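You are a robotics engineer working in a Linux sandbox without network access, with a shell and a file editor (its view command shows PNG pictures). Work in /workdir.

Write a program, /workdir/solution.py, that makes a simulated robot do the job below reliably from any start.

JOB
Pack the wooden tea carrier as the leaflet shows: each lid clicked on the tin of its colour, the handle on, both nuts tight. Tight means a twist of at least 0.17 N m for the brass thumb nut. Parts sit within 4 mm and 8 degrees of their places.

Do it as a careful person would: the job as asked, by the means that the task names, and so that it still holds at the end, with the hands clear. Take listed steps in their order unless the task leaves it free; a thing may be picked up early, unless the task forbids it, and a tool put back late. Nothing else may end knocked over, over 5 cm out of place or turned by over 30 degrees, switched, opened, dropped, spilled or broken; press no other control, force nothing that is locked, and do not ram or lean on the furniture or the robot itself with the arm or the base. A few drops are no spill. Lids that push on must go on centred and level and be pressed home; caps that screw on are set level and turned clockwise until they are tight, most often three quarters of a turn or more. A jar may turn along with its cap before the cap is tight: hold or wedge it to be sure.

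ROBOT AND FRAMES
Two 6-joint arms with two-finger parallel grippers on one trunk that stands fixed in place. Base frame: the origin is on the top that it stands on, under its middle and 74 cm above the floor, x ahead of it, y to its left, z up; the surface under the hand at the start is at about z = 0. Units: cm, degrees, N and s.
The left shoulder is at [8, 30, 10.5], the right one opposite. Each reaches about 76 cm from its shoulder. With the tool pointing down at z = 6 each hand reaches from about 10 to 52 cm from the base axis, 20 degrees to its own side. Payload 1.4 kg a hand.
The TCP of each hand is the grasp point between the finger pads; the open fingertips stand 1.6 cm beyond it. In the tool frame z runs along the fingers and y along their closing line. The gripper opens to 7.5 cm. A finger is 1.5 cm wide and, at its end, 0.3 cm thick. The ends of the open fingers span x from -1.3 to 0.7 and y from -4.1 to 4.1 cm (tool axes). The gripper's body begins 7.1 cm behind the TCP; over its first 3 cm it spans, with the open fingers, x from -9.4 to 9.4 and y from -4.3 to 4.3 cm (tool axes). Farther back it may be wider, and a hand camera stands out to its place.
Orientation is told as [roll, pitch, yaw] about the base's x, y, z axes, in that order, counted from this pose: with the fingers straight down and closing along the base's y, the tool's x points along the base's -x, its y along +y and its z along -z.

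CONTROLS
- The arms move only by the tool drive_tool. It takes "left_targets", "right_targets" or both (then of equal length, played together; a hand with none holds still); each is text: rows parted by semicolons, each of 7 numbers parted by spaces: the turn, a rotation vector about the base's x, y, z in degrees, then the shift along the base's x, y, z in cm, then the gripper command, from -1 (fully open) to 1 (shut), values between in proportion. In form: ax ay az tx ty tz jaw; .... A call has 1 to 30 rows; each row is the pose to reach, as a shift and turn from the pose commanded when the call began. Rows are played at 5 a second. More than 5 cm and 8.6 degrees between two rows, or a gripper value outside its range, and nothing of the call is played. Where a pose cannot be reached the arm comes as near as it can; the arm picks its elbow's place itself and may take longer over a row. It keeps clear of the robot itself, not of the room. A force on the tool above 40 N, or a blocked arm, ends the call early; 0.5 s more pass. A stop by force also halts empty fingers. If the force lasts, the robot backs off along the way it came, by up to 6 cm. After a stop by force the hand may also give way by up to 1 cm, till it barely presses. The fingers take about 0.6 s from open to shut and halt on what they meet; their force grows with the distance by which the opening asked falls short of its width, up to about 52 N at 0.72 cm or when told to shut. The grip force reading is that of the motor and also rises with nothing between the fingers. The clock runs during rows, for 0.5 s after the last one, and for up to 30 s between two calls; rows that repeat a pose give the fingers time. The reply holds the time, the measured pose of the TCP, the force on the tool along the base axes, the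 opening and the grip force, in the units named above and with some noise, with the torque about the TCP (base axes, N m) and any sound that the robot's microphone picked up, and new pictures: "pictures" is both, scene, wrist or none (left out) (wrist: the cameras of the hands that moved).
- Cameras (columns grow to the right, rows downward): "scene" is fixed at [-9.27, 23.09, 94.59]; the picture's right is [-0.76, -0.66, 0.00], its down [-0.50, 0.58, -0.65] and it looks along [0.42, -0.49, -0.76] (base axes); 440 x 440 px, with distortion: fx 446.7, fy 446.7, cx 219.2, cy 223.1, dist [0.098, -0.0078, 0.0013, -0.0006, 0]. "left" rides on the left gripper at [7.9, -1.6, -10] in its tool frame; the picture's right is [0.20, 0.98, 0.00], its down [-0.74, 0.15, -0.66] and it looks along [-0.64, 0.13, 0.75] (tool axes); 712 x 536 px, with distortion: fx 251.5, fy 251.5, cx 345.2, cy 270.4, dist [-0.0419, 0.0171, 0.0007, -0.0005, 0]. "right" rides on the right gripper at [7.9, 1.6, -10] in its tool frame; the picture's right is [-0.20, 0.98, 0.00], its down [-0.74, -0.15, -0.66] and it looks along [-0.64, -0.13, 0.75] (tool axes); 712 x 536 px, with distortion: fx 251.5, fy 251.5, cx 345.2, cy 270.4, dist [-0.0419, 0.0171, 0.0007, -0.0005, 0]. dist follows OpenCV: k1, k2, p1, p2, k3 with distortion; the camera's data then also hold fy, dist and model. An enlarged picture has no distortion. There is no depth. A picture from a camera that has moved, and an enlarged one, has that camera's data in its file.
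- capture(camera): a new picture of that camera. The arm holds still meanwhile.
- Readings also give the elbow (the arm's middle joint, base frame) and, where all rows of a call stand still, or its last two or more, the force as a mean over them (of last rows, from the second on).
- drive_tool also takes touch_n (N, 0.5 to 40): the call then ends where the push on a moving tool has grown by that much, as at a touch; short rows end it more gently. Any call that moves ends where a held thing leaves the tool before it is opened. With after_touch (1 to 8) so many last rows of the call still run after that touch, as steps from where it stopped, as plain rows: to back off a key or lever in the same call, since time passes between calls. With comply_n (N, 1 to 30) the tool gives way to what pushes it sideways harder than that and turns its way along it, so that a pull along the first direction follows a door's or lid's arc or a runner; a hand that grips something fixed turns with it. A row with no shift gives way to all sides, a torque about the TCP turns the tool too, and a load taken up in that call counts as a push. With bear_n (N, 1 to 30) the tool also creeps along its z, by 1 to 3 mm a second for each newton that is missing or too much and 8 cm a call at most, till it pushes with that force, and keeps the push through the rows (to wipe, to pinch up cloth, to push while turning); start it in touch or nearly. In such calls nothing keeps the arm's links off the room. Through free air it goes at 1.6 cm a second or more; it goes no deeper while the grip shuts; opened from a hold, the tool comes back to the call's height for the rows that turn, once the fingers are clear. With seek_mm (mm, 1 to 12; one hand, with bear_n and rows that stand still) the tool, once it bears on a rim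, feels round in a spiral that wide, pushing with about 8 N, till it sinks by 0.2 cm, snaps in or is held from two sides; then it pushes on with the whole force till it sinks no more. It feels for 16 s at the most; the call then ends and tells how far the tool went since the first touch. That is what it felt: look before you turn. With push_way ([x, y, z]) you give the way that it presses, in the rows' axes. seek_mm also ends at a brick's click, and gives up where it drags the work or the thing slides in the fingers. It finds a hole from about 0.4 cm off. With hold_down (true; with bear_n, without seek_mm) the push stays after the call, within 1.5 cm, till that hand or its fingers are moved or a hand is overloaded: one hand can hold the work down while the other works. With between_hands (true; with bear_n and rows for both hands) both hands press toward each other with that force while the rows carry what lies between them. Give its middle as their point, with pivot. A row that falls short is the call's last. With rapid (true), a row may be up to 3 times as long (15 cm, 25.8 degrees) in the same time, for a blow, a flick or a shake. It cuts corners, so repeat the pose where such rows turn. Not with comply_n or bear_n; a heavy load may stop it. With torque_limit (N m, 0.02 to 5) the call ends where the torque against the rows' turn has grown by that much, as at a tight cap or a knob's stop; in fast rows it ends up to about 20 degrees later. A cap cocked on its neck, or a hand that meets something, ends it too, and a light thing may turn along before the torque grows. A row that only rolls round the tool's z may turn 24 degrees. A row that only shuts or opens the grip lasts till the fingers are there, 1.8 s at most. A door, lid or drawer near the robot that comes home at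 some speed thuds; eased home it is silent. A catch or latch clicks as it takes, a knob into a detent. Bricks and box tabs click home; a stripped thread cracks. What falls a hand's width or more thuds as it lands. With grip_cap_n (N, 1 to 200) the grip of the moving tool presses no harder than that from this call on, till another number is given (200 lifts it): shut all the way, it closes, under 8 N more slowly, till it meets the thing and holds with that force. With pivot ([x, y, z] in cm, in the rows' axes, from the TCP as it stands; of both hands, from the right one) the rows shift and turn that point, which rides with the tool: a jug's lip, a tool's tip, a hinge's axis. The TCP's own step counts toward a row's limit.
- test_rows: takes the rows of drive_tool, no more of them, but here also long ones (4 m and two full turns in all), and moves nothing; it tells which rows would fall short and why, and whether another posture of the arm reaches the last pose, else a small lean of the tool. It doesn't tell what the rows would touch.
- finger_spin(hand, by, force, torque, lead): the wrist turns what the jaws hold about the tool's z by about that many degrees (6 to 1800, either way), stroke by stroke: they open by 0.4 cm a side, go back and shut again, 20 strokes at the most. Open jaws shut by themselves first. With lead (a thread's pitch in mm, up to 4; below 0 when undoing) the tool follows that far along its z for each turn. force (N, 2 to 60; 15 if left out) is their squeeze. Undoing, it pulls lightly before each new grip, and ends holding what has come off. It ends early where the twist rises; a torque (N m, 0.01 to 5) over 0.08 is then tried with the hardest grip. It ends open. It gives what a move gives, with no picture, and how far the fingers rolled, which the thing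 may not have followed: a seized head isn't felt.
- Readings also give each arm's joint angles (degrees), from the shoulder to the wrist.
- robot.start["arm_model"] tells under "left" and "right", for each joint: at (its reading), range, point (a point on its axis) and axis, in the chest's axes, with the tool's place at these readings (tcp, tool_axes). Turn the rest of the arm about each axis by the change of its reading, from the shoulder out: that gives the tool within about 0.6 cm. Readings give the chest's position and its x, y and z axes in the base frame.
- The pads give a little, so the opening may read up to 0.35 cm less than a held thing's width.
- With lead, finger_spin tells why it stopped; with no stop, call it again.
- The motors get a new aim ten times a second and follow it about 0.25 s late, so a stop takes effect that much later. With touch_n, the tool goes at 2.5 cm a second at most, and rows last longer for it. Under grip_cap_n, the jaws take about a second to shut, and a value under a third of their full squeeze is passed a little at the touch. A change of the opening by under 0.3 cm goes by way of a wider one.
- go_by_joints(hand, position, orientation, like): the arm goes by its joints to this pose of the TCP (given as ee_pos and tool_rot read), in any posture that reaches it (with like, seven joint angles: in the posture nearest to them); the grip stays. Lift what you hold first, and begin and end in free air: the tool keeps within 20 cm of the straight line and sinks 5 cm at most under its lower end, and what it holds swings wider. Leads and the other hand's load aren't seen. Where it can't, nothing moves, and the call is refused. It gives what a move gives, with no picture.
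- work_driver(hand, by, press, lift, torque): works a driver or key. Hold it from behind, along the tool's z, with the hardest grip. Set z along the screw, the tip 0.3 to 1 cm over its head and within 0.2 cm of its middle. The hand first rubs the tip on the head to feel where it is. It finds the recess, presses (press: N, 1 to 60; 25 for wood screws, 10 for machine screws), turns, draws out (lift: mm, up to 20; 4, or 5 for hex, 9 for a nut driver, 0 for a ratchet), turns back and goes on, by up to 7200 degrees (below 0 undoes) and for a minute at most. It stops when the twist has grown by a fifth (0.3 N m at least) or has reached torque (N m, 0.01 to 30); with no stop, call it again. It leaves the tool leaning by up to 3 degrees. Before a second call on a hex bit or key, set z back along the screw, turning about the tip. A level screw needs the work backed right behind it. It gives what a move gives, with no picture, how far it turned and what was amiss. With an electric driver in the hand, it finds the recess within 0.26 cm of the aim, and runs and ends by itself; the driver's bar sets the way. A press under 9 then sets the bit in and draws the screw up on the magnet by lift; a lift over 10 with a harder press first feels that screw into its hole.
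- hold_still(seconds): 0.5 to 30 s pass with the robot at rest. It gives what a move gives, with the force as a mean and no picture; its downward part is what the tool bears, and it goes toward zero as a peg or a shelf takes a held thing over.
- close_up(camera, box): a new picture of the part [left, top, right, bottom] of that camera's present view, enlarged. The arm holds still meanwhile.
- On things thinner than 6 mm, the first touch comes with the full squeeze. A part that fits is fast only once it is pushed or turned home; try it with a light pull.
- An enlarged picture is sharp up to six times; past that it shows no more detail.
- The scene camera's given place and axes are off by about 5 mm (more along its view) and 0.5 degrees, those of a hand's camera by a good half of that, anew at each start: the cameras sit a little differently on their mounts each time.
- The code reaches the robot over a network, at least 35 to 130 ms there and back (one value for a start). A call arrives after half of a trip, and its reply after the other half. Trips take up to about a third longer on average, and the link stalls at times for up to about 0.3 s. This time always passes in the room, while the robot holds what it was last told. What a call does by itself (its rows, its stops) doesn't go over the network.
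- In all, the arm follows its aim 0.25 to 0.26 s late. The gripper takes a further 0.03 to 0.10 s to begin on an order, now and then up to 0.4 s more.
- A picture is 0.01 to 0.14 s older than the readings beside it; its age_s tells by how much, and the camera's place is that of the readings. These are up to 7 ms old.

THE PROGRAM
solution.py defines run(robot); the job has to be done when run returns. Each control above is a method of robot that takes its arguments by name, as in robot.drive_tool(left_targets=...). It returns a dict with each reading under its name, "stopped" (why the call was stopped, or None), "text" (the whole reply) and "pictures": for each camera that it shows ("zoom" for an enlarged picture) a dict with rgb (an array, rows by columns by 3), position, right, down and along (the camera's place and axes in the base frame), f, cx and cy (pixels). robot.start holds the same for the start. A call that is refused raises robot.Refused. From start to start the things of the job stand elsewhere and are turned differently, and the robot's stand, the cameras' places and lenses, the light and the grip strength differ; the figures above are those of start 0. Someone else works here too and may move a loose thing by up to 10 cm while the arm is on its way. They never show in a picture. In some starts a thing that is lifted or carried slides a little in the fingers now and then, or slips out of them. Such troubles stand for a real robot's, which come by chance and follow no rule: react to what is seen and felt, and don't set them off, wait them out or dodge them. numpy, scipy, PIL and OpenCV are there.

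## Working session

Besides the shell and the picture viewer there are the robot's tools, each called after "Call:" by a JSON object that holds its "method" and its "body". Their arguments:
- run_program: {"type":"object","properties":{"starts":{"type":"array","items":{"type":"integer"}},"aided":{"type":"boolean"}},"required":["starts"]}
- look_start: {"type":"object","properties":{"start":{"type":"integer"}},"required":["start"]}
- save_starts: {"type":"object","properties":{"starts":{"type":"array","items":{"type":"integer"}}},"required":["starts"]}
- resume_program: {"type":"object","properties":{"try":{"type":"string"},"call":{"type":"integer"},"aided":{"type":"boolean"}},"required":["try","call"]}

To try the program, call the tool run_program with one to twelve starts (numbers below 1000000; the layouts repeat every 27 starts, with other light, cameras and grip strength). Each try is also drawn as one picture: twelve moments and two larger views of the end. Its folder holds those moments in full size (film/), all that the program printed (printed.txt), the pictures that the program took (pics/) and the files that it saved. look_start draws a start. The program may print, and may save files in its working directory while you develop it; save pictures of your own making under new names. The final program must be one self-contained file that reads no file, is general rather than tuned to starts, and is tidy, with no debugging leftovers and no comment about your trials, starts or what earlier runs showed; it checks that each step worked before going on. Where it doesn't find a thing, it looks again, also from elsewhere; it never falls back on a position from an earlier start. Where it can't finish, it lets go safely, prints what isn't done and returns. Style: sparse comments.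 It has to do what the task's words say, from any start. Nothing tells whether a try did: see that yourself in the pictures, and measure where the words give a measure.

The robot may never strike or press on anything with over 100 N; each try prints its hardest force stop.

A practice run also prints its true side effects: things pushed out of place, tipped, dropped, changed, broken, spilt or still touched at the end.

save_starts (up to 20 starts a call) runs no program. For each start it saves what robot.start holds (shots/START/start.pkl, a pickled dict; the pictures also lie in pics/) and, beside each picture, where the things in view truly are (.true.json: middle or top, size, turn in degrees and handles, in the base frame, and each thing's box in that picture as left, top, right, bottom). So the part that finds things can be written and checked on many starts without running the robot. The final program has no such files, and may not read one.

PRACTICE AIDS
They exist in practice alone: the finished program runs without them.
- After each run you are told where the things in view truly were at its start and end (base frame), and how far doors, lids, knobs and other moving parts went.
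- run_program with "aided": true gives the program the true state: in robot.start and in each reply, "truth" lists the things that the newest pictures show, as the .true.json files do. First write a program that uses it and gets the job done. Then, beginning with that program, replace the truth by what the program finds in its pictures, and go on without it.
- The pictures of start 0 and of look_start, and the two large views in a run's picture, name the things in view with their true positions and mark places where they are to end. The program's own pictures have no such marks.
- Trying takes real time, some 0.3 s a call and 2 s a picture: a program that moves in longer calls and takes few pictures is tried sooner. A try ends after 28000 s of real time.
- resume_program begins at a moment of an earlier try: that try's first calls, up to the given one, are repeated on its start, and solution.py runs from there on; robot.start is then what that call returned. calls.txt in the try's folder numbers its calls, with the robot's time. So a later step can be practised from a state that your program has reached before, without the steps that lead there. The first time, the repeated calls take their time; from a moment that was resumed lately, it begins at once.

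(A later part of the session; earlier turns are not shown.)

```bash
cd /workdir; ls; wc -l src/*.py; cat src/i_job.py
```

```text
base0.py
build.py
carfit.pkl
chk.sh
crop.py
dev.py
devtail.py
e1.py
e2.py
ed.py
ends.py
exp1.py
exp10.py
exp2.py
exp3.py
exp4.py
exp5.py
exp6.py
exp7.py
exp8.py
exp9.py
fall.py
final_v1.py
final_v2.py
ins.py
ins2.py
kin.py
kin2.py
lastpics.py
lay.py
lg.py
mont.py
mp.py
nt.sh
off.py
pics
prof.py
runs
shots
solution.py
src
src_old
src_v1
src_v2
src_v3
src_v4
st.py
start0
sv.py
t1.py
t10.py
t11.py
t12.py
t13.py
t14.py
t15.py
t16.py
t17.py
t18.py
t19.py
t2.py
t20.py
t21.py
t22.py
t23.py
t24.py
t25.py
t26.py
t27.py
t28.py
t29.py
t3.py
t30.py
t31.py
t32.py
t33.py
t34.py
t35.py
t36.py
t37.py
t38.py
t39.py
t4.py
t40.py
t41.py
t42.py
t43.py
t44.py
t45.py
t46.py
t47.py
t48.py
t49.py
t5.py
t50.py
t51.py
t52.py
t53.py
t54.py
t55.py
t6.py
t7.py
t8.py
t9.py
v
vis0.py
   223 src/a_kin.py
   203 src/b_view.py
   148 src/c_shapes.py
   132 src/d_cal.py
   282 src/e_find.py
   182 src/f_plan.py
   130 src/g_scene.py
   121 src/h_arm.py
   223 src/i_job.py
   484 src/j_job.py
  2128 total


# ---------------------------------------------------------------- getting about and looking

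FAST, CARRY, SLOW = 3.8, 2.8, 1.6
NEAR_LOOKS = [(azimuth, -20, 104, 86, 90, 0) for azimuth in (-95, -60, -25, 12, 50)]
FAR_LOOKS = [(azimuth, 10, 68, 86, 90, 0) for azimuth in (35, 5, -25, -55)]
HIGH_LOOKS = [(-50, 15, 64, 86, 55, 100), (-10, 12, 68, 86, 60, 100), (25, 12, 68, 86, 70, 105),
              (25, 12, 68, 86, 120, -100), (-15, 12, 68, 86, 115, -105), (-50, 12, 68, 86, 115, -105)]
MORE_LOOKS = [(azimuth, -5, 86, 86, 90, 0) for azimuth in (40, 15, -10, -40, -70, -100)]


def looks_at(place):
    """Raised postures from which the hand camera sees this place on the table from different sides."""
    azimuth, radius = heading(place - ARM_AXIS[:2]), norm(place - ARM_AXIS[:2])
    for swing, q5, q6, back in ((0, 90, 0, 12), (-25, 70, -75, 2), (25, 110, 75, 2), (12, 90, 0, 20), (-12, 90, 0, 4)):
        q2 = np.interp(radius - back, (8, 20, 30, 42), (-36, -14, 6, 26))
        yield np.clip(azimuth + swing, -100, 55), q2, 81 - q2, 86, q5, q6


class Looker:
    """Moves the hand safely and keeps the scene up to date. The grip is the held thing's pose in the tool's frame."""

    def __init__(self, robot):
        self.scene = Scene()
        self.arm = Arm(robot, self.scene)
        self.held, self.grip = None, None

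    def planner(self, without=(), width=None):
        load = apply(self.grip, self.held.shape.skin()) if self.held else np.zeros((0, 3))
        return Planner(self.scene, self.arm, [self.held, *without], width or self.arm.width, load)

    def move(self, *legs, **options):
        self.arm.follow(*legs, **options)
        if self.held and self.arm.width < self.held.kind.width - 1.6:
            thing, self.held = self.held, None
            thing.lose(self.arm.tool[:2, 3])
            raise Mishap(f"the {thing.name} slipped out")
        if self.arm.stopped and not {"touch_n", "torque_limit"} & set(options):
            raise Mishap(f"the arm was stopped ({self.arm.stopped})")

    def lift(self, height, pace=0.5):
        self.move((self.arm.line(shifted(self.arm.tool, height * Z)), pace), rest=0)

    def creep(self, T, touch, step=1.0):
        """Moves straight to T unless something is in the way. Friction alone may stop the arm, so it tries again."""
        for _ in range(6):
            before = self.arm.read[:3, 3]
            self.move((self.arm.line(T), step), touch_n=touch)
            if not self.arm.stopped:
                return True
            if norm(self.arm.read[:3, 3] - before) < 0.08:
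                if touch > 11:
                    break
                touch += 4
        return False

    def way_up(self, planner):
        tool = self.arm.tool
        if tool[2, 3] > HOVER - 1:
            return self.arm.q[None]
        path = planner.rise(tool)[0]
        return self.arm.line(shifted(tool, (HOVER - tool[2, 3]) * Z)) if path is None else path[1:]

    def travel(self, q):
        """Goes up to the cruising height, then over to q."""
        planner = self.planner()
        up = self.way_up(planner)
        path, gap = planner.cross(up[-1], np.array(q, float))
        note("   cross gap", round(gap, 2))  #DBG
        if gap < min(0.5, planner.clearance(up[-1:])[0] - 0.1):
            raise Mishap("the way isn't clear")
        self.move((up, SLOW), (path[1:], CARRY if self.held else FAST))

    def views_from(self, postures):
        for q in postures:
            if self.planner().clearance(np.array([q], float))[0] > 2.5:
                self.travel(q)
                yield self.arm.look()

    def survey(self):
        """Looks over the table, calibrates the arm on the carrier and finds the things."""
        arm, scene = self.arm, self.scene
        self.move(([arm.q + [0, -3, -14, (86 - arm.q[3]) / 2, 0, 0]], SLOW))
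        views, cal = [], None
        for postures in (NEAR_LOOKS + FAR_LOOKS, MORE_LOOKS):
            for q in postures:
                self.move(([q], FAST))
                views.append(arm.look())
            cal, leaflet = calibrate(views), None
            if cal and (leaflet := find_leaflets([view.place(cal.errors) for view in views[2:]])):
                break
        if not leaflet:
            raise Mishap(f"the {'leaflet' if cal else 'carrier'} wasn't found")
        scene.cal, scene.walls = cal, [(leaflet, pose())]
        for view in self.views_from(HIGH_LOOKS):
            views.append(view)
            self.track_carrier(view)
        scene.walls = [(find_leaflets([view.place(cal.errors) for view in views][2:]) or leaflet, pose())]
        scene.search(views)
        if scene.missing():
            views += self.views_from(MORE_LOOKS)
            scene.search(views)
        scene.bound(views)
        note("survey", scene.cal.state, leaflet.point, leaflet.normal, np.array(scene.walls[0][0].openings).ravel(), len(views), [t.name for t in scene.missing()])  #DBG

    def in_front(self, view):
        return self.scene.parts([self.held]) + ([(self.held.shape, view.tool @ self.grip)] if self.held else [])

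    def track_carrier(self, view):
        """The carrier's pose as this view has it, or None if it isn't there; it also improves the calibration."""
        cal = self.scene.cal
        cal.loosen(0.03, 0.05)
        fit = cal.match(view, self.in_front(view))
        note("   carrier", view.number, round(fit.support, 2), fit.count, difference(fit.pose, cal.carrier), np.sqrt(np.diag(fit.cov)))  #DBG
        if fit.support < 0.55 or fit.count < 50:
            return None if fit.support < 0.4 and fit.expected > 70 else cal.carrier
        relative = inverse(view.camera) @ fit.pose
        cal.learn(view, fit)
        return view.place(cal.errors).camera @ relative

    def find_carrier(self):
        """Finds the carrier anew after it has been moved."""
        scene, views = self.scene, []
        known, last = scene.cal, scene.cal.state[-3:]
        for view in self.views_from(looks_at(last[:2])):
            views.append(view)
            guess = guess_board(views, CARRIER, dark_wood)
            guess[2] = last[2] + (guess[2] - last[2] + 90) % 180 - 90
            for place in (last, guess):
                scene.cal = known.moved(place)
                fit = scene.cal.match(view, self.in_front(view), seeds=8)
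                note("   refind", view.number, place, round(fit.support, 2), fit.count, difference(fit.pose, scene.cal.carrier))  #DBG
                if fit.support > 0.7 and fit.count > 120:
                    return scene.cal.learn(view, fit)
                scene.cal = known
        raise Mishap("the carrier wasn't found")

    def locate(self, thing):
        """Looks where a loose thing is now, and whether its neighbours still stand where they did."""
        scene = self.scene
        for _ in range(2):
            view, T = self.arm.look(), thing.place
            if share_seen(view, thing.shape, T, scene.blockers([thing])) <= 0.4:
                return
            for _ in range(3):
                before = T
                support, T, _, vote = examine([view], thing.kind, T, scene.blockers([thing]))
                note("   locate", view.number, thing.name, round(support, 2), difference(T, thing.place), "vote", round(vote, 2))  #DBG
                if norm(difference(T, before)[:2]) < 0.15:
                    break
            if support > 0.4:
                thing.place = T
                if vote < -0.2 and thing.last is not None:
                    thing.place = thing.shape.reversed(T)
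                    raise Mishap(f"the {thing.name} is the other way round")
                break
        gone = [] if support > 0.4 else [thing]
        for other in scene.loose():
            blockers = scene.solids([other]) + [(CARRIER, scene.cal.carrier)]
            if (not gone and 0 < norm(other.place[:2, 3] - thing.place[:2, 3]) < 20
                    and share_seen(view, other.shape, other.place, blockers) > 0.9):
                support = examine([view], other.kind, other.place, blockers, 0.5)[0]
                note("      near", other.name, round(support, 2))  #DBG
                gone += [other] * bool(support < 0.25)
        for other in gone:
            if other.fallen():
                other.doubt()
            else:
                other.lose(other.place[:2, 3])
            raise Mishap(f"the {other.name} isn't where it was")

    def track_grip(self, view):
        """Measures how the held thing sits in the fingers; it may have slid or swung."""
        thing, axes = self.held, np.kron(np.eye(2), view.tool[:3, :3])
        cov = axes @ spread(0.25, 0.12, 0.25, 0.7, 2.5, 0.01 if thing.kind.circle else 1) @ axes.T
        blockers = [(CARRIER, self.scene.cal.carrier)] + posts(self.scene.cal.carrier)

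        def fit_from(swing, slide):
            T = view.tool @ shifted(turned_about(self.grip, thing.kind.pad, turn(1, swing)), slide)
            lever = np.eye(6)
            lever[:3, 3:] = np.radians(np.cross(np.eye(3), T[:3, 3] - apply(view.tool, thing.kind.pad))).T
            return Fit([view], thing.shape, T, lever @ cov @ lever.T, 0.4, blockers)

        fit = fit_from(0, 0)
        note("   grip", view.number, round(fit.support, 2), fit.count, axes.T @ difference(fit.pose, view.tool @ self.grip))  #DBG
        if fit.support < 0.75:
            slides = [0.55 * np.array([x, 0, z]) for x in (-1.5, 0, 1.5) for z in range(-1, 5)]
            swings = range(-12, 13, 6) if fit.support > 0.5 else range(-42, 43, 7)
            best = max((fit_from(swing, slide) for swing in swings for slide in slides), key=lambda other: other.support)
            note("   regrip", round(best.support, 2), best.count, axes.T @ difference(best.pose, view.tool @ self.grip))  #DBG
            if best.support > fit.support + 0.1 and (fit.support < 0.6 or best.count > fit.count + 12):
                fit = best
        if fit.support > 0.45:
            self.grip = inverse(view.tool) @ fit.pose
        return fit.support > 0.45

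    def find(self, thing):
        """Looks for a lost thing, first around where it was last known to be, then all over the table."""
        sweeps = [(postures, TABLE) for postures in (MORE_LOOKS[3:], MORE_LOOKS[:3], FAR_LOOKS, NEAR_LOOKS, HIGH_LOOKS)]
        if thing.last is not None:
            near = list(looks_at(thing.last))
            sweeps[:0] = [(postures, (thing.last - 18, thing.last + 18)) for postures in (near[:3], near[2:])]
        best = (0.35, None)
        for postures, area in sweeps:
            if best[0] < 0.58 and len(views := list(self.views_from(postures))) > 1:
                best = max([best, *self.scene.search_fallen(views, thing, area)], key=lambda find: find[0])
        if best[1] is not None:
            self.scene.found(thing, best[1])
        return best[1] is not None

    def seated(self, thing):
        """Whether the thing is seen in its seat, from where the hand is or from elsewhere."""
        scene = self.scene
        for view in itertools.chain([self.arm.look()], self.views_from(looks_at(scene.pose_of(thing)[:2, 3]))):
            carrier = self.track_carrier(view)
            T = (scene.cal.carrier if carrier is None else carrier) @ thing.seat
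            blockers = scene.solids([thing]) + [(CARRIER, scene.cal.carrier)]
            fit = Fit([view], thing.shape, T, spread(.15, .15, .3, 1.5, 1.5, .3), 0.3, blockers)
            note("   seated", view.number, round(fit.support, 2), fit.count, difference(fit.pose, T))  #DBG
            if fit.support > 0.5 and fit.count > 25 and abs(fit.pose - T)[:3, 3].max() < 0.33 and tilt(fit.pose) < 4:
                return True
        return False
```

```bash
cd /workdir; cat src/j_job.py
```

```text
# ---------------------------------------------------------------- picking up and setting down

LEANS = (0, 6, 12, 18, 24, 30, 36, 42, 48, -8, -16)
RELEASE_GAP, PICK_GAP, SHUT = 0.35, 0.75, 0.1
FIRM_TOUCH = 16  # N, more than the joints' friction


class Mover(Looker):
    def plan_pick(self, thing, grip, without=()):
        """The best pose for this grip on the thing: its cost, the pose and the path up from it."""
        picker = self.planner([thing, *without], thing.kind.width + 2 * PICK_GAP)
        picker.load, picker.between = apply(inverse(grip), thing.shape.skin()), [(thing.shape, thing.place)]
        picker.graze = 1 - gaps_to(apply(thing.place, thing.shape.skin())[None], picker.obstacles, 1.0)[0]
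        return picker.choose(spun(thing.place, thing.kind.yaws) @ grip, 1.5)

    def easiest_pick(self, thing, without=()):
        """The best pick for setting the thing down elsewhere; a fallen one is to get upright by it."""
        kind = thing.kind
        if thing.fallen():
            grips = [(release_for(kind, grip)[0], grip) for grip in righting_grips(kind, thing.place)]
        else:
            grips = [(abs(lean) / 24, grip_for(kind, lean, along))
                     for lean in LEANS for along in ((0,) if kind.circle else (-2.8, 0, 2.8))]
        picks = [(cost, self.plan_pick(thing, grip, without)) for cost, grip in grips]
        if thing.fallen(): note("   righting", np.array([c for c, _ in picks]), np.array([p[0] for _, p in picks]))  #DBG
        return min(picks, key=lambda pick: pick[0] + pick[1][0])[1]

    def plan_put(self, thing, grip, target):
        below = [other for other in self.scene.things if other.seat is not None
                 and other.shape.distance(apply(inverse(self.scene.pose_of(other)), target[:3, 3])) < 0.1]
        putter = self.planner([thing, *below], thing.kind.width + 2 * RELEASE_GAP)
        putter.load = apply(inverse(grip), thing.shape.skin())
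        roll = 35 if thing.kind.name == "nut" and target[2, 3] > HOVER / 2 else 113
        return putter.choose(spun(target, thing.kind.yaws) @ grip, thing.kind.rim, roll)

    def fetch(self, thing, seat):
        """Picks the thing up in a grip that also suits its seat, by way of a better spot on the table if need be."""
        kind, target = thing.kind, self.scene.cal.carrier @ seat
        puts = {lean: self.plan_put(thing, grip_for(kind, lean), target)[0] + abs(lean) / 12
                for lean in (LEANS if kind.leans else (0,))}
        if not np.isfinite(min(puts.values())):
            raise Mishap(f"the place of the {thing.name} can't be reached")
        staged = False
        for _ in range(7):
            easiest = self.easiest_pick(thing)
            if easiest[2] is None and (self.unblock(thing) or self.shove(thing)):
                continue
            if not thing.fallen():
                picks = {lean: self.plan_pick(thing, grip_for(kind, lean)) for lean in puts}
                lean = min(puts, key=lambda lean: picks[lean][0] + puts[lean])
                note("fetch", thing.name, "picks", np.array([p[0] for p in picks.values()]), "puts", np.array(list(puts.values())), lean, round(easiest[0], 2))  #DBG
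                if staged or picks[lean][0] + puts[lean] < easiest[0] + min(puts.values()) + 3:
                    return self.pick(thing, picks[lean])
                staged = True
            self.pick(thing, easiest)
            self.set_down()
        raise Mishap(f"the {thing.name} doesn't get upright")

    def unblock(self, thing):
        """Sets aside a neighbour that keeps the hand from the thing."""
        for other in sorted(self.scene.loose(), key=lambda other: norm(other.place[:2, 3] - thing.place[:2, 3]))[1:5]:
            if self.easiest_pick(thing, [other])[2] is not None and self.set_aside(other):
                return True
        return False

    def plan_shove(self, thing):
        """Where the shut fingertips go down to push the thing toward more room, the path up from there and the push."""
        skin, ways, planner = apply(thing.place, thing.shape.skin()), ring(24), self.planner([thing], SHUT)
        foot = np.r_[skin.mean(0)[:2], skin[:, 2].min() + 0.45]
        tips = foot + ways * (((skin - foot) @ ways.T).min(0)[:, None] - 1.2)
        room = np.array([gaps_to(skin + step * ways[:, None], planner.obstacles) for step in range(6)])
        cost = 6 - room[-1] - gaps_to(skin + 5 * ways[:, None], planner.clutter)
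        way, yaw, lean = (a.ravel() for a in np.meshgrid(range(len(ways)), range(0, 360, 15), (0, 15, 30)))
        T, pushes = hand_pose(tips[way], yaw, lean) @ pose(-FINGER[0, 0] * Z), 6 * ways[way]
        ok = (room.min(0) > min(room[0, 0], 1) - 0.1)[way]
        for share in (0.3, 0.6, 1):
            if ok.any():
                q, reached = planner.solve(shifted(T[ok], share * pushes[ok]))
                ok[ok] = reached & (planner.clearance(q) > 0.3)
        _, start, path = self.planner(width=SHUT).choose(T[ok], 1.5, bias=cost[way[ok]])
        note("shove", thing.name, ok.sum(), _, path if path is None else path[0].round())  #DBG
        return start, path, None if path is None else pushes[(T == start).all((1, 2)).argmax()]

    def shove(self, thing):
        """Pushes a thing that no grip reaches out into the open, and finds it again."""
        (start, path, push), before = self.plan_shove(thing), thing.place
        if path is None:
            return False
        self.travel(path[-1])
        self.locate(thing)
        self.arm.open(SHUT)
        self.descend(path, start[2, 3] + 3)
        start = shifted(start, (thing.place - before)[:3, 3])
        if self.creep(start, 8):
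            self.creep(shifted(start, push), 10, 0.5)
            self.arm.step(-push / 6)
        thing.lose(self.arm.tool[:2, 3])
        self.withdraw([])
        self.arm.open(FULL_OPENING)
        if not self.find(thing):
            raise Mishap(f"the {thing.name} wasn't found")
        return True

    def set_aside(self, thing, keep_clear=()):
        plan = self.easiest_pick(thing)
        if plan[2] is not None:
            keep_clear = [(thing.shape, thing.place), *keep_clear]
            self.pick(thing, plan)
            self.set_down(keep_clear)
        return plan[2] is not None

    def descend(self, path, height):
        heights = forward(path, self.scene.cal.errors)[:, 2, 3]
        self.move((path[heights >= min(height, heights[-1])][::-1], SLOW))

    def close_on(self, T, pad, width, force):
        """Takes the open fingers the last bit of the way to T and shuts them; tells whether they hold that width."""
        if not self.creep(shifted(T, 0.3 * Z), FIRM_TOUCH):
            return False
        self.arm.settle(T, pad[None], 0.1)
        self.arm.shut(force)
        note("   shut", self.arm.width, self.arm.reply["right_grip_force"], difference(self.arm.tool, T))  #DBG
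        if abs(self.arm.width - width + 0.15) > 0.5:
            self.arm.open(width + 2 * PICK_GAP)
            return False
        return True

    def opening_for(self, thing, path):
        """The fingers open wider than they must if they then stay as far from all else as from the thing."""
        for gap in (1.4, 1.1):
            planner = self.planner([thing], thing.kind.width + 2 * gap)
            planner.obstacles += planner.clutter
            if planner.clearance(path).min() > gap and planner.allowed(path):
                return planner.width
        return thing.kind.width + 2 * PICK_GAP

    def pick(self, thing, plan):
        kind, (_, T, path) = thing.kind, plan
        if path is None:
            thing.doubt()
            raise Mishap(f"the {thing.name} can't be reached")
        grip, poses = inverse(thing.place) @ T, forward(path, self.scene.cal.errors)
        bend = inverse(thing.place) @ poses[norm(poses[:, :2, 3] - poses[0, :2, 3]) < 0.1][-1]
        note("pick", thing.name, thing.place[:2, 3], "cost", round(_, 2), "q", path[0].round(), path[-1].round())  #DBG
        self.arm.jaw = jaw_for(self.opening_for(thing, path))
        self.travel(path[-1])
        self.locate(thing)
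        self.descend(path, apply(thing.place, thing.shape.skin())[:, 2].max() + 2.8)
        self.locate(thing)
        if (thing.place @ bend)[2, 3] < self.arm.tool[2, 3] - 0.5:
            self.creep(thing.place @ bend, FIRM_TOUCH)
        if not self.close_on(thing.place @ grip, kind.pad, kind.width, kind.force):
            thing.doubt()
            raise Mishap(f"the {thing.name} wasn't gripped")
        grip = inverse(self.arm.tool) @ thing.place
        self.held, self.grip = thing, shifted(grip, -apply(grip, grip_for(kind, 0)[:3, 3])[1] * Y)

    def tool_for(self, target):
        """The tool's pose that has the held thing at the target with the least turn."""
        now = self.arm.tool @ self.grip
        R = aligning(now[:3, 2], target[:3, 2]) @ now[:3, :3]
        if not self.held.kind.circle:
            R = turn(2, (heading(target[:3, 0]) - heading(R[:, 0]) + 90) % 180 - 90) @ R
        return pose(target[:3, 3], R) @ inverse(self.grip)

    def height_over(self, target):
        return (self.arm.tool @ self.grip - target)[2, 3]

    def approach(self, target, height):
        """Brings the held thing to about this height above the target."""
        thing = self.held
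        for look in (True, False):
            cost, T, path = self.plan_put(thing, inverse(self.grip), target())
            if path is None:
                raise Mishap(f"the {thing.name} can't be put in place in this grip")
            note("put", thing.name, "cost", round(cost, 2), "q", path[0].round(), path[-1].round())  #DBG
            if look or abs(path[-1] - self.arm.q).max() > 4:
                self.travel(path[-1])
            if look:
                view = self.arm.look()
                self.track_grip(view)
                if self.track_carrier(view) is None:
                    self.find_carrier()
        self.descend(path, T[2, 3] + height)

    def free_spot(self, thing, rest, keep_clear):
        """A roomy place on the table that the arm reaches well; a thing laid on its side is to point at the arm."""
        places = np.array(list(itertools.product(range(22, 46, 3), range(-85, 60, 6), range(0, 360, 15))), float)
        places = places[thing.shape is not BAR or abs(np.sin(np.radians(places[:, 2]))) < 0.8].reshape(-1, 3)
        radius, azimuth, yaw = places.T
        spots = pose(ARM_AXIS * [1, 1, 0] + radius[:, None] * (turn(2, azimuth) @ X), turn(2, azimuth + yaw)) @ rest
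        obstacles = [*self.scene.obstacles([thing]), *self.scene.clutter, *keep_clear]
        room = gaps_to(apply(spots, thing.shape.skin()[::3]), obstacles, 6.0)
        cost = norm(spots[:, :2, 3] - self.arm.tool[:2, 3]) / 60 + abs(radius - 28) / 10 - room
        cost += 1.5 * np.cos(np.radians(yaw)) * (tilt(rest) > 85)
        planner, tools = self.planner(width=thing.kind.width + 2 * RELEASE_GAP), spots @ inverse(self.grip)
        best = np.argsort(cost)
        best = best[((room > 1.5) & planner.solve(tools)[1])[best]][:200]
        _, T, path = planner.choose(tools[best], thing.kind.rim, bias=cost[best] - cost.min())
        note("set down", round(tilt(rest)), rest[:3, 3], len(best), round(_, 2))  #DBG
        if path is None:
            raise Mishap(f"there is no room to set the {thing.name} down")
        return T @ self.grip

    def set_down(self, keep_clear=()):
        thing = self.held
        rest = release_for(thing.kind, inverse(self.grip))[1]
        spot = self.free_spot(thing, rest, keep_clear)
        self.approach(lambda: spot, 2.0)
        self.track_grip(self.arm.look())
        self.move((self.arm.line(self.tool_for(shifted(spot, 1.2 * Z))), SLOW))
        self.creep(self.tool_for(shifted(spot, -0.3 * Z)), 6, 0.4)
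        T = self.arm.tool @ self.grip
        thing.place = carrier_pose([*T[:2, 3], heading(T[:3, 0])])
        self.held = None
        if tilt(rest):
            thing.lose(T[:2, 3])
        self.withdraw([thing])
        if thing.place is None and not self.find(thing):
            raise Mishap(f"the {thing.name} wasn't found")

    def withdraw(self, without):
        if self.arm.jaw == 1:
            self.arm.open(self.arm.width + 0.15 + 2 * RELEASE_GAP)
        self.move((self.way_up(self.planner(without)), SLOW))


# ---------------------------------------------------------------- the job

AIMS = np.r_[np.zeros((3, 3)), 0.07 * ring(4), 0.14 * ring(6)]
TIGHT, SNUG = 0.36, 0.27  # N m as read; joint friction may make up about 0.08 of it
NEAREST_POCKET = 12.0


def is_tight(twists):
    """One firm reading will do, or many lesser ones: then the fingers slide on the nut."""
    return any(twist > TIGHT for twist in twists) or sum(twist > SNUG for twist in twists) >= 10


class Job(Mover):
    def make_room(self):
        """Turns the carrier a little outward if a pocket is too near the arm, and frees the handle if it lies close by."""
        scene = self.scene

        def nearest(T):
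            return norm(apply(T, np.c_[CARRIER.pockets[:, :2], np.zeros(len(CARRIER.pockets))])[:, :2] - ARM_AXIS[:2]).min()

        near, far = sorted((T[:3, 3] for _, T in posts(scene.cal.carrier)), key=lambda post: norm(post - ARM_AXIS))
        if nearest(scene.cal.carrier) < NEAREST_POCKET:
            angle = min(np.arange(-12, 12.1), key=lambda a: abs(nearest(turned_about(scene.cal.carrier, far, turn(2, a))) - 13.5))
            goal = [(CARRIER, turned_about(scene.cal.carrier, far, turn(2, angle)))]
            for thing in scene.loose():
                if gaps_to(apply(thing.place, thing.shape.skin())[None], goal)[0] < 1.2:
                    self.set_aside(thing, goal)
            self.drag(near, far, angle)
        for bar in scene.of("handle"):
            middle = apply(bar.place, np.outer([-5, 0, 5], X) + Z) if bar.place is not None else None
            if middle is not None and gaps_to(middle[None], [(CARRIER, scene.cal.carrier)], 6)[0] < 5:
                self.set_aside(bar)

    def drag(self, post, pivot, angle):
        """Slides the empty carrier round the pivot by one of its posts."""
        arm, width = self.arm, 2 * POST.radius
        planner = self.planner(width=width + 3)
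        planner.obstacles = [(shape, T) for shape, T in planner.obstacles if shape is not POST or norm(T[:3, 3] - post) > 1]
        _, T, path = planner.choose(hand_pose(post + 8 * Z, np.arange(0, 360, 7.5)), 1.5, roll=100)
        if path is None:
            raise Mishap("the carrier can't be reached")
        note("drag", post, angle, path[0].round(), path[-1].round())  #DBG
        arm.jaw = jaw_for(width + 3)
        self.travel(path[-1])
        self.track_carrier(arm.look())
        self.descend(path, 9.5)
        if not self.close_on(T, np.zeros(3), width, 20):
            raise Mishap("the post wasn't gripped")
        self.move((arm.joints(turned_about(arm.tool, pivot, turn(2, np.linspace(0, angle, 6)[1:]))), 0.4))
        T = turned_about(self.scene.cal.carrier, pivot, turn(2, angle))
        self.scene.cal = self.scene.cal.moved([*T[:2, 3], heading(T[:3, 0])])
        arm.open(width + 3)
        self.move((arm.line(shifted(arm.tool, (HOVER - arm.tool[2, 3]) * Z)), SLOW))
        self.find_carrier()

    def sight(self, seat):
        """The seat's pose as seen now, together with the held thing."""
        view = self.arm.look()
        if not self.track_grip(view):
            raise Mishap(f"the {self.held.name} isn't seen in the fingers")
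        carrier = self.track_carrier(view)
        if carrier is None:
            raise Mishap("the carrier isn't where it was")
        return carrier @ seat

    def aims(self, seat, bias=0):
        """Holds the thing just above its seat, again and again with a slightly different aim."""
        kind = self.held.kind
        self.approach(lambda: self.scene.cal.carrier @ seat, kind.rim + 0.8)
        planned = self.grip
        for offset in AIMS:
            target = self.sight(seat)
            if norm(difference(self.grip, planned)[3:]) > 8:
                raise Mishap(f"the {self.held.name} has swung in the fingers")
            points = apply(self.grip, np.zeros((1, 3)) if kind.circle else np.outer([-POST_X, POST_X], X))
            self.arm.settle(shifted(self.tool_for(target), offset + bias + (kind.rim + 0.2) * Z), points, 0.05)
            yield target
        raise Mishap(f"the {self.held.name} didn't go into place")

    def lower(self, target, floor, stride, until):
        """Lowers the held thing in short steps, at most to this height over the target; returns the way commanded."""
        start = asked = self.height_over(target)
        while asked > floor + 0.01 and not until(self.height_over(target) - asked):
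            drop = min(stride, asked - floor)
            self.lift(-drop, 0.4)
            asked -= drop
            note("   lower", round(asked, 2), (self.arm.tool @ self.grip - target)[:3, 3], self.arm.force)  #DBG
        return start - asked

    def insert(self, seat):
        """Lowers the thing into its seat. Where it catches, it pushes the hand the way to aim next."""
        arm, bias = self.arm, np.zeros(3)
        depth = 0.75 if self.held.kind.circle else 0.3  # from this height it slides home by its own weight
        for target in self.aims(seat, bias):
            start = arm.tool[:2, 3]
            drop = self.lower(target, 0.05, 0.4, lambda lag: lag > 0.3 or arm.force[2] > 7 or norm(arm.tool[:2, 3] - start) > 0.25)
            pushed = arm.tool[:2, 3] - start
            if norm(pushed) > 0.2 and self.height_over(target) > 0.4:
                bias[:2] += 0.1 * unit(pushed)
            elif self.height_over(target) < depth:
                target = self.sight(seat)
                note("   inserted", (arm.tool @ self.grip - target)[:3, 3], round(tilt(arm.tool @ self.grip), 1))  #DBG
                if self.height_over(target) < depth + 0.1 and tilt(arm.tool @ self.grip) < MOST_EASE + 2:
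                    return
            self.lift(drop)

    def cap(self, seat):
        arm = self.arm
        arm.snapped = False
        for target in self.aims(seat):
            drop = self.lower(target, 0.3, 0.55, lambda lag: lag > 0.3)
            drop += self.lower(target, -0.6, 0.2, lambda lag: arm.snapped or arm.force[2] > 18)
            if arm.snapped:
                self.lift(-0.15)
                return self.lift(0.3)
            self.lift(drop)

    def start_nut(self, seat):
        """Sets the nut on its stud and turns it until a light pull finds it held."""
        arm = self.arm
        for target in self.aims(seat):
            drop = self.lower(target, 0.55, 0.4, lambda lag: False)
            drop += self.lower(target, 0.0, 0.15, lambda lag: arm.force[2] > 4 or lag > 0.25)
            self.move((arm.swing((arm.tool @ self.grip)[:3, 3], -60), CARRY))
            height = self.height_over(target)
            self.lift(0.45)
            note("   pull", round(height, 2), round(self.height_over(target) - height, 2), arm.force)  #DBG
            if self.height_over(target) - height < 0.2 and arm.force[2] < -3:
                return self.lift(-0.3)
            self.move((arm.swing((arm.tool @ self.grip)[:3, 3], 60), CARRY))
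            self.lift(drop - 0.45)

    def tighten(self, nut):
        """Turns the started nut down, stroke by stroke, until it bears the twist."""
        arm, kind, twists = self.arm, nut.kind, []
        turns = 0  #DBG
        grip = shifted(grip_for(kind, 0), 0.2 * Z)
        for _ in range(16):
            arm.open(kind.width + 1.1)
            self.move(([arm.q, *arm.swing(self.scene.pose_of(nut)[:3, 3], 260)], FAST))
            self.track_carrier(arm.look())
            target = self.scene.pose_of(nut)
            yaw = heading((inverse(target) @ arm.tool @ inverse(grip))[:3, 0])
            arm.settle(spun(target, yaw) @ grip, kind.pad[None], 0.08)
            arm.shut(kind.force)
            if abs(arm.width - kind.width + 0.15) > 0.4:
                raise Mishap("the nut wasn't gripped")
            start = arm.tool  #DBG
            self.stroke(target[:3, 3], twists)
            turns += (heading(start[:3, 0]) - heading(arm.tool[:3, 0]) + 20) % 360 / 360 - 20 / 360  #DBG
            note("   stroke", round(turns, 2), apply(arm.tool, kind.pad) - target[:3, 3], arm.force, arm.torque, arm.width)  #DBG
            if is_tight(twists):
                print(f"a nut is tight at {max(twists):.2f} N m")
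                return
        raise Mishap("the nut doesn't get tight")

    def stroke(self, centre, twists):
        """Turns the nut as far as the wrist goes; once it resists, in small steps whose twist is noted."""
        arm = self.arm
        for _ in range(40):
            resists = arm.stopped or arm.torque[2] > 0.14
            path = arm.swing(centre, -3, 114) if resists else arm.swing(centre, -260)
            if len(path) < (1 if resists else 3) or is_tight(twists) or norm(arm.tool[:2, 3] - centre[:2]) > 0.55:
                break
            if resists:
                self.move((path, 1.0), rest=3)
                twists.append(arm.torque[2])
                note("      twist", arm.q[5].round(), arm.torque, arm.force, arm.width, arm.tool[:2, 3] - centre[:2])  #DBG
            else:
                self.move((path, CARRY), torque_limit=0.12)

    def place(self, thing, seat):
        if thing.seat is None:
            self.fetch(thing, seat)
            {"lid": self.cap, "nut": self.start_nut}.get(thing.kind.name, self.insert)(seat)
            thing.place, thing.seat, self.held = None, seat, None
        if thing.kind.name == "nut":
            self.tighten(thing)
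        self.withdraw([thing])
        if not self.seated(thing):
            raise Mishap(f"the {thing.name} doesn't sit in its place")
        thing.done = True

    def recover(self, thing):
        """After a mishap: frees the hand and makes sure where the thing is."""
        if self.held:
            self.set_down()
        self.withdraw([thing])
        if thing and thing.seat is not None:
            seat, T = thing.seat, self.scene.pose_of(thing)
            thing.lose(T[:2, 3])
            fastened = thing.kind.name in ("lid", "nut")
            if not self.find(thing) or (fastened and norm(thing.place[:3, 3] - T[:3, 3]) < 1.5):
                thing.place, thing.seat = None, seat

    def next_step(self, kind):
        """The thing and seat of this kind to do next: what has fallen first, then tight seats near the arm, and near things."""
        scene = self.scene

        def cost(step):
            thing, seat = step
            astray = thing.place is None or thing.place[2, 3] > 0.3
            near = -12 if astray else norm(thing.place[:2, 3] - ARM_AXIS[:2]) / 10
            return norm((scene.cal.carrier @ seat)[:2, 3] - ARM_AXIS[:2]) + near + 5 * thing.mishaps

        return min(((t, seat) for t in scene.of(kind) if not t.done for seat in scene.free_seats(t)), key=cost, default=None)

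    def attempt(self, action, thing=None):
        """Runs one step on an up-to-date scene; after a mishap it recovers and returns False."""
        for count in range(4):
            try:
                if count:
                    self.recover(thing)
                    return False
                for lost in self.scene.missing():
                    if not self.find(lost):
                        lost.mishaps += 2
                        raise Mishap(f"the {lost.name} wasn't found")
                action()
                return True
            except Mishap as mishap:
                print(mishap)
                note("MISHAP", mishap)  #DBG
        raise Mishap("the hand can't get free")

    def pack(self):
        any(self.attempt(self.make_room) for _ in range(4))
        for kind in ("infuser", "glass", "tin", "lid", "handle", "nut"):
            while step := self.next_step(kind):
                checkpoint(self)  #DBG
                step[0].mishaps += not self.attempt(lambda: self.place(*step), step[0])
                if max(thing.mishaps for thing in self.scene.things) > 6:
                    raise Mishap("too many tries have failed")
        checkpoint(self)  #DBG

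    def retire(self):
        """Lets go of whatever is still held, once it rests on something, and raises the hand clear."""
        if self.held:
            self.creep(shifted(self.arm.tool, -(self.arm.tool @ self.grip)[2, 3] * Z), 6)
            self.held = None
        self.withdraw([])
        next(self.views_from(looks_at(self.scene.cal.carrier[:2, 3])), None)


def run(robot):
    job = Job(robot)
    for steps in ((job.survey, job.pack), (job.retire,)):
        try:
            for step in steps:
                step()
        except Exception as trouble:
            print(trouble)
            note(__import__("traceback").format_exc())  #DBG
    left = [thing.name for thing in job.scene.things if not thing.done]
    print("not done: " + ", ".join(left) if left else "the carrier is packed")
```

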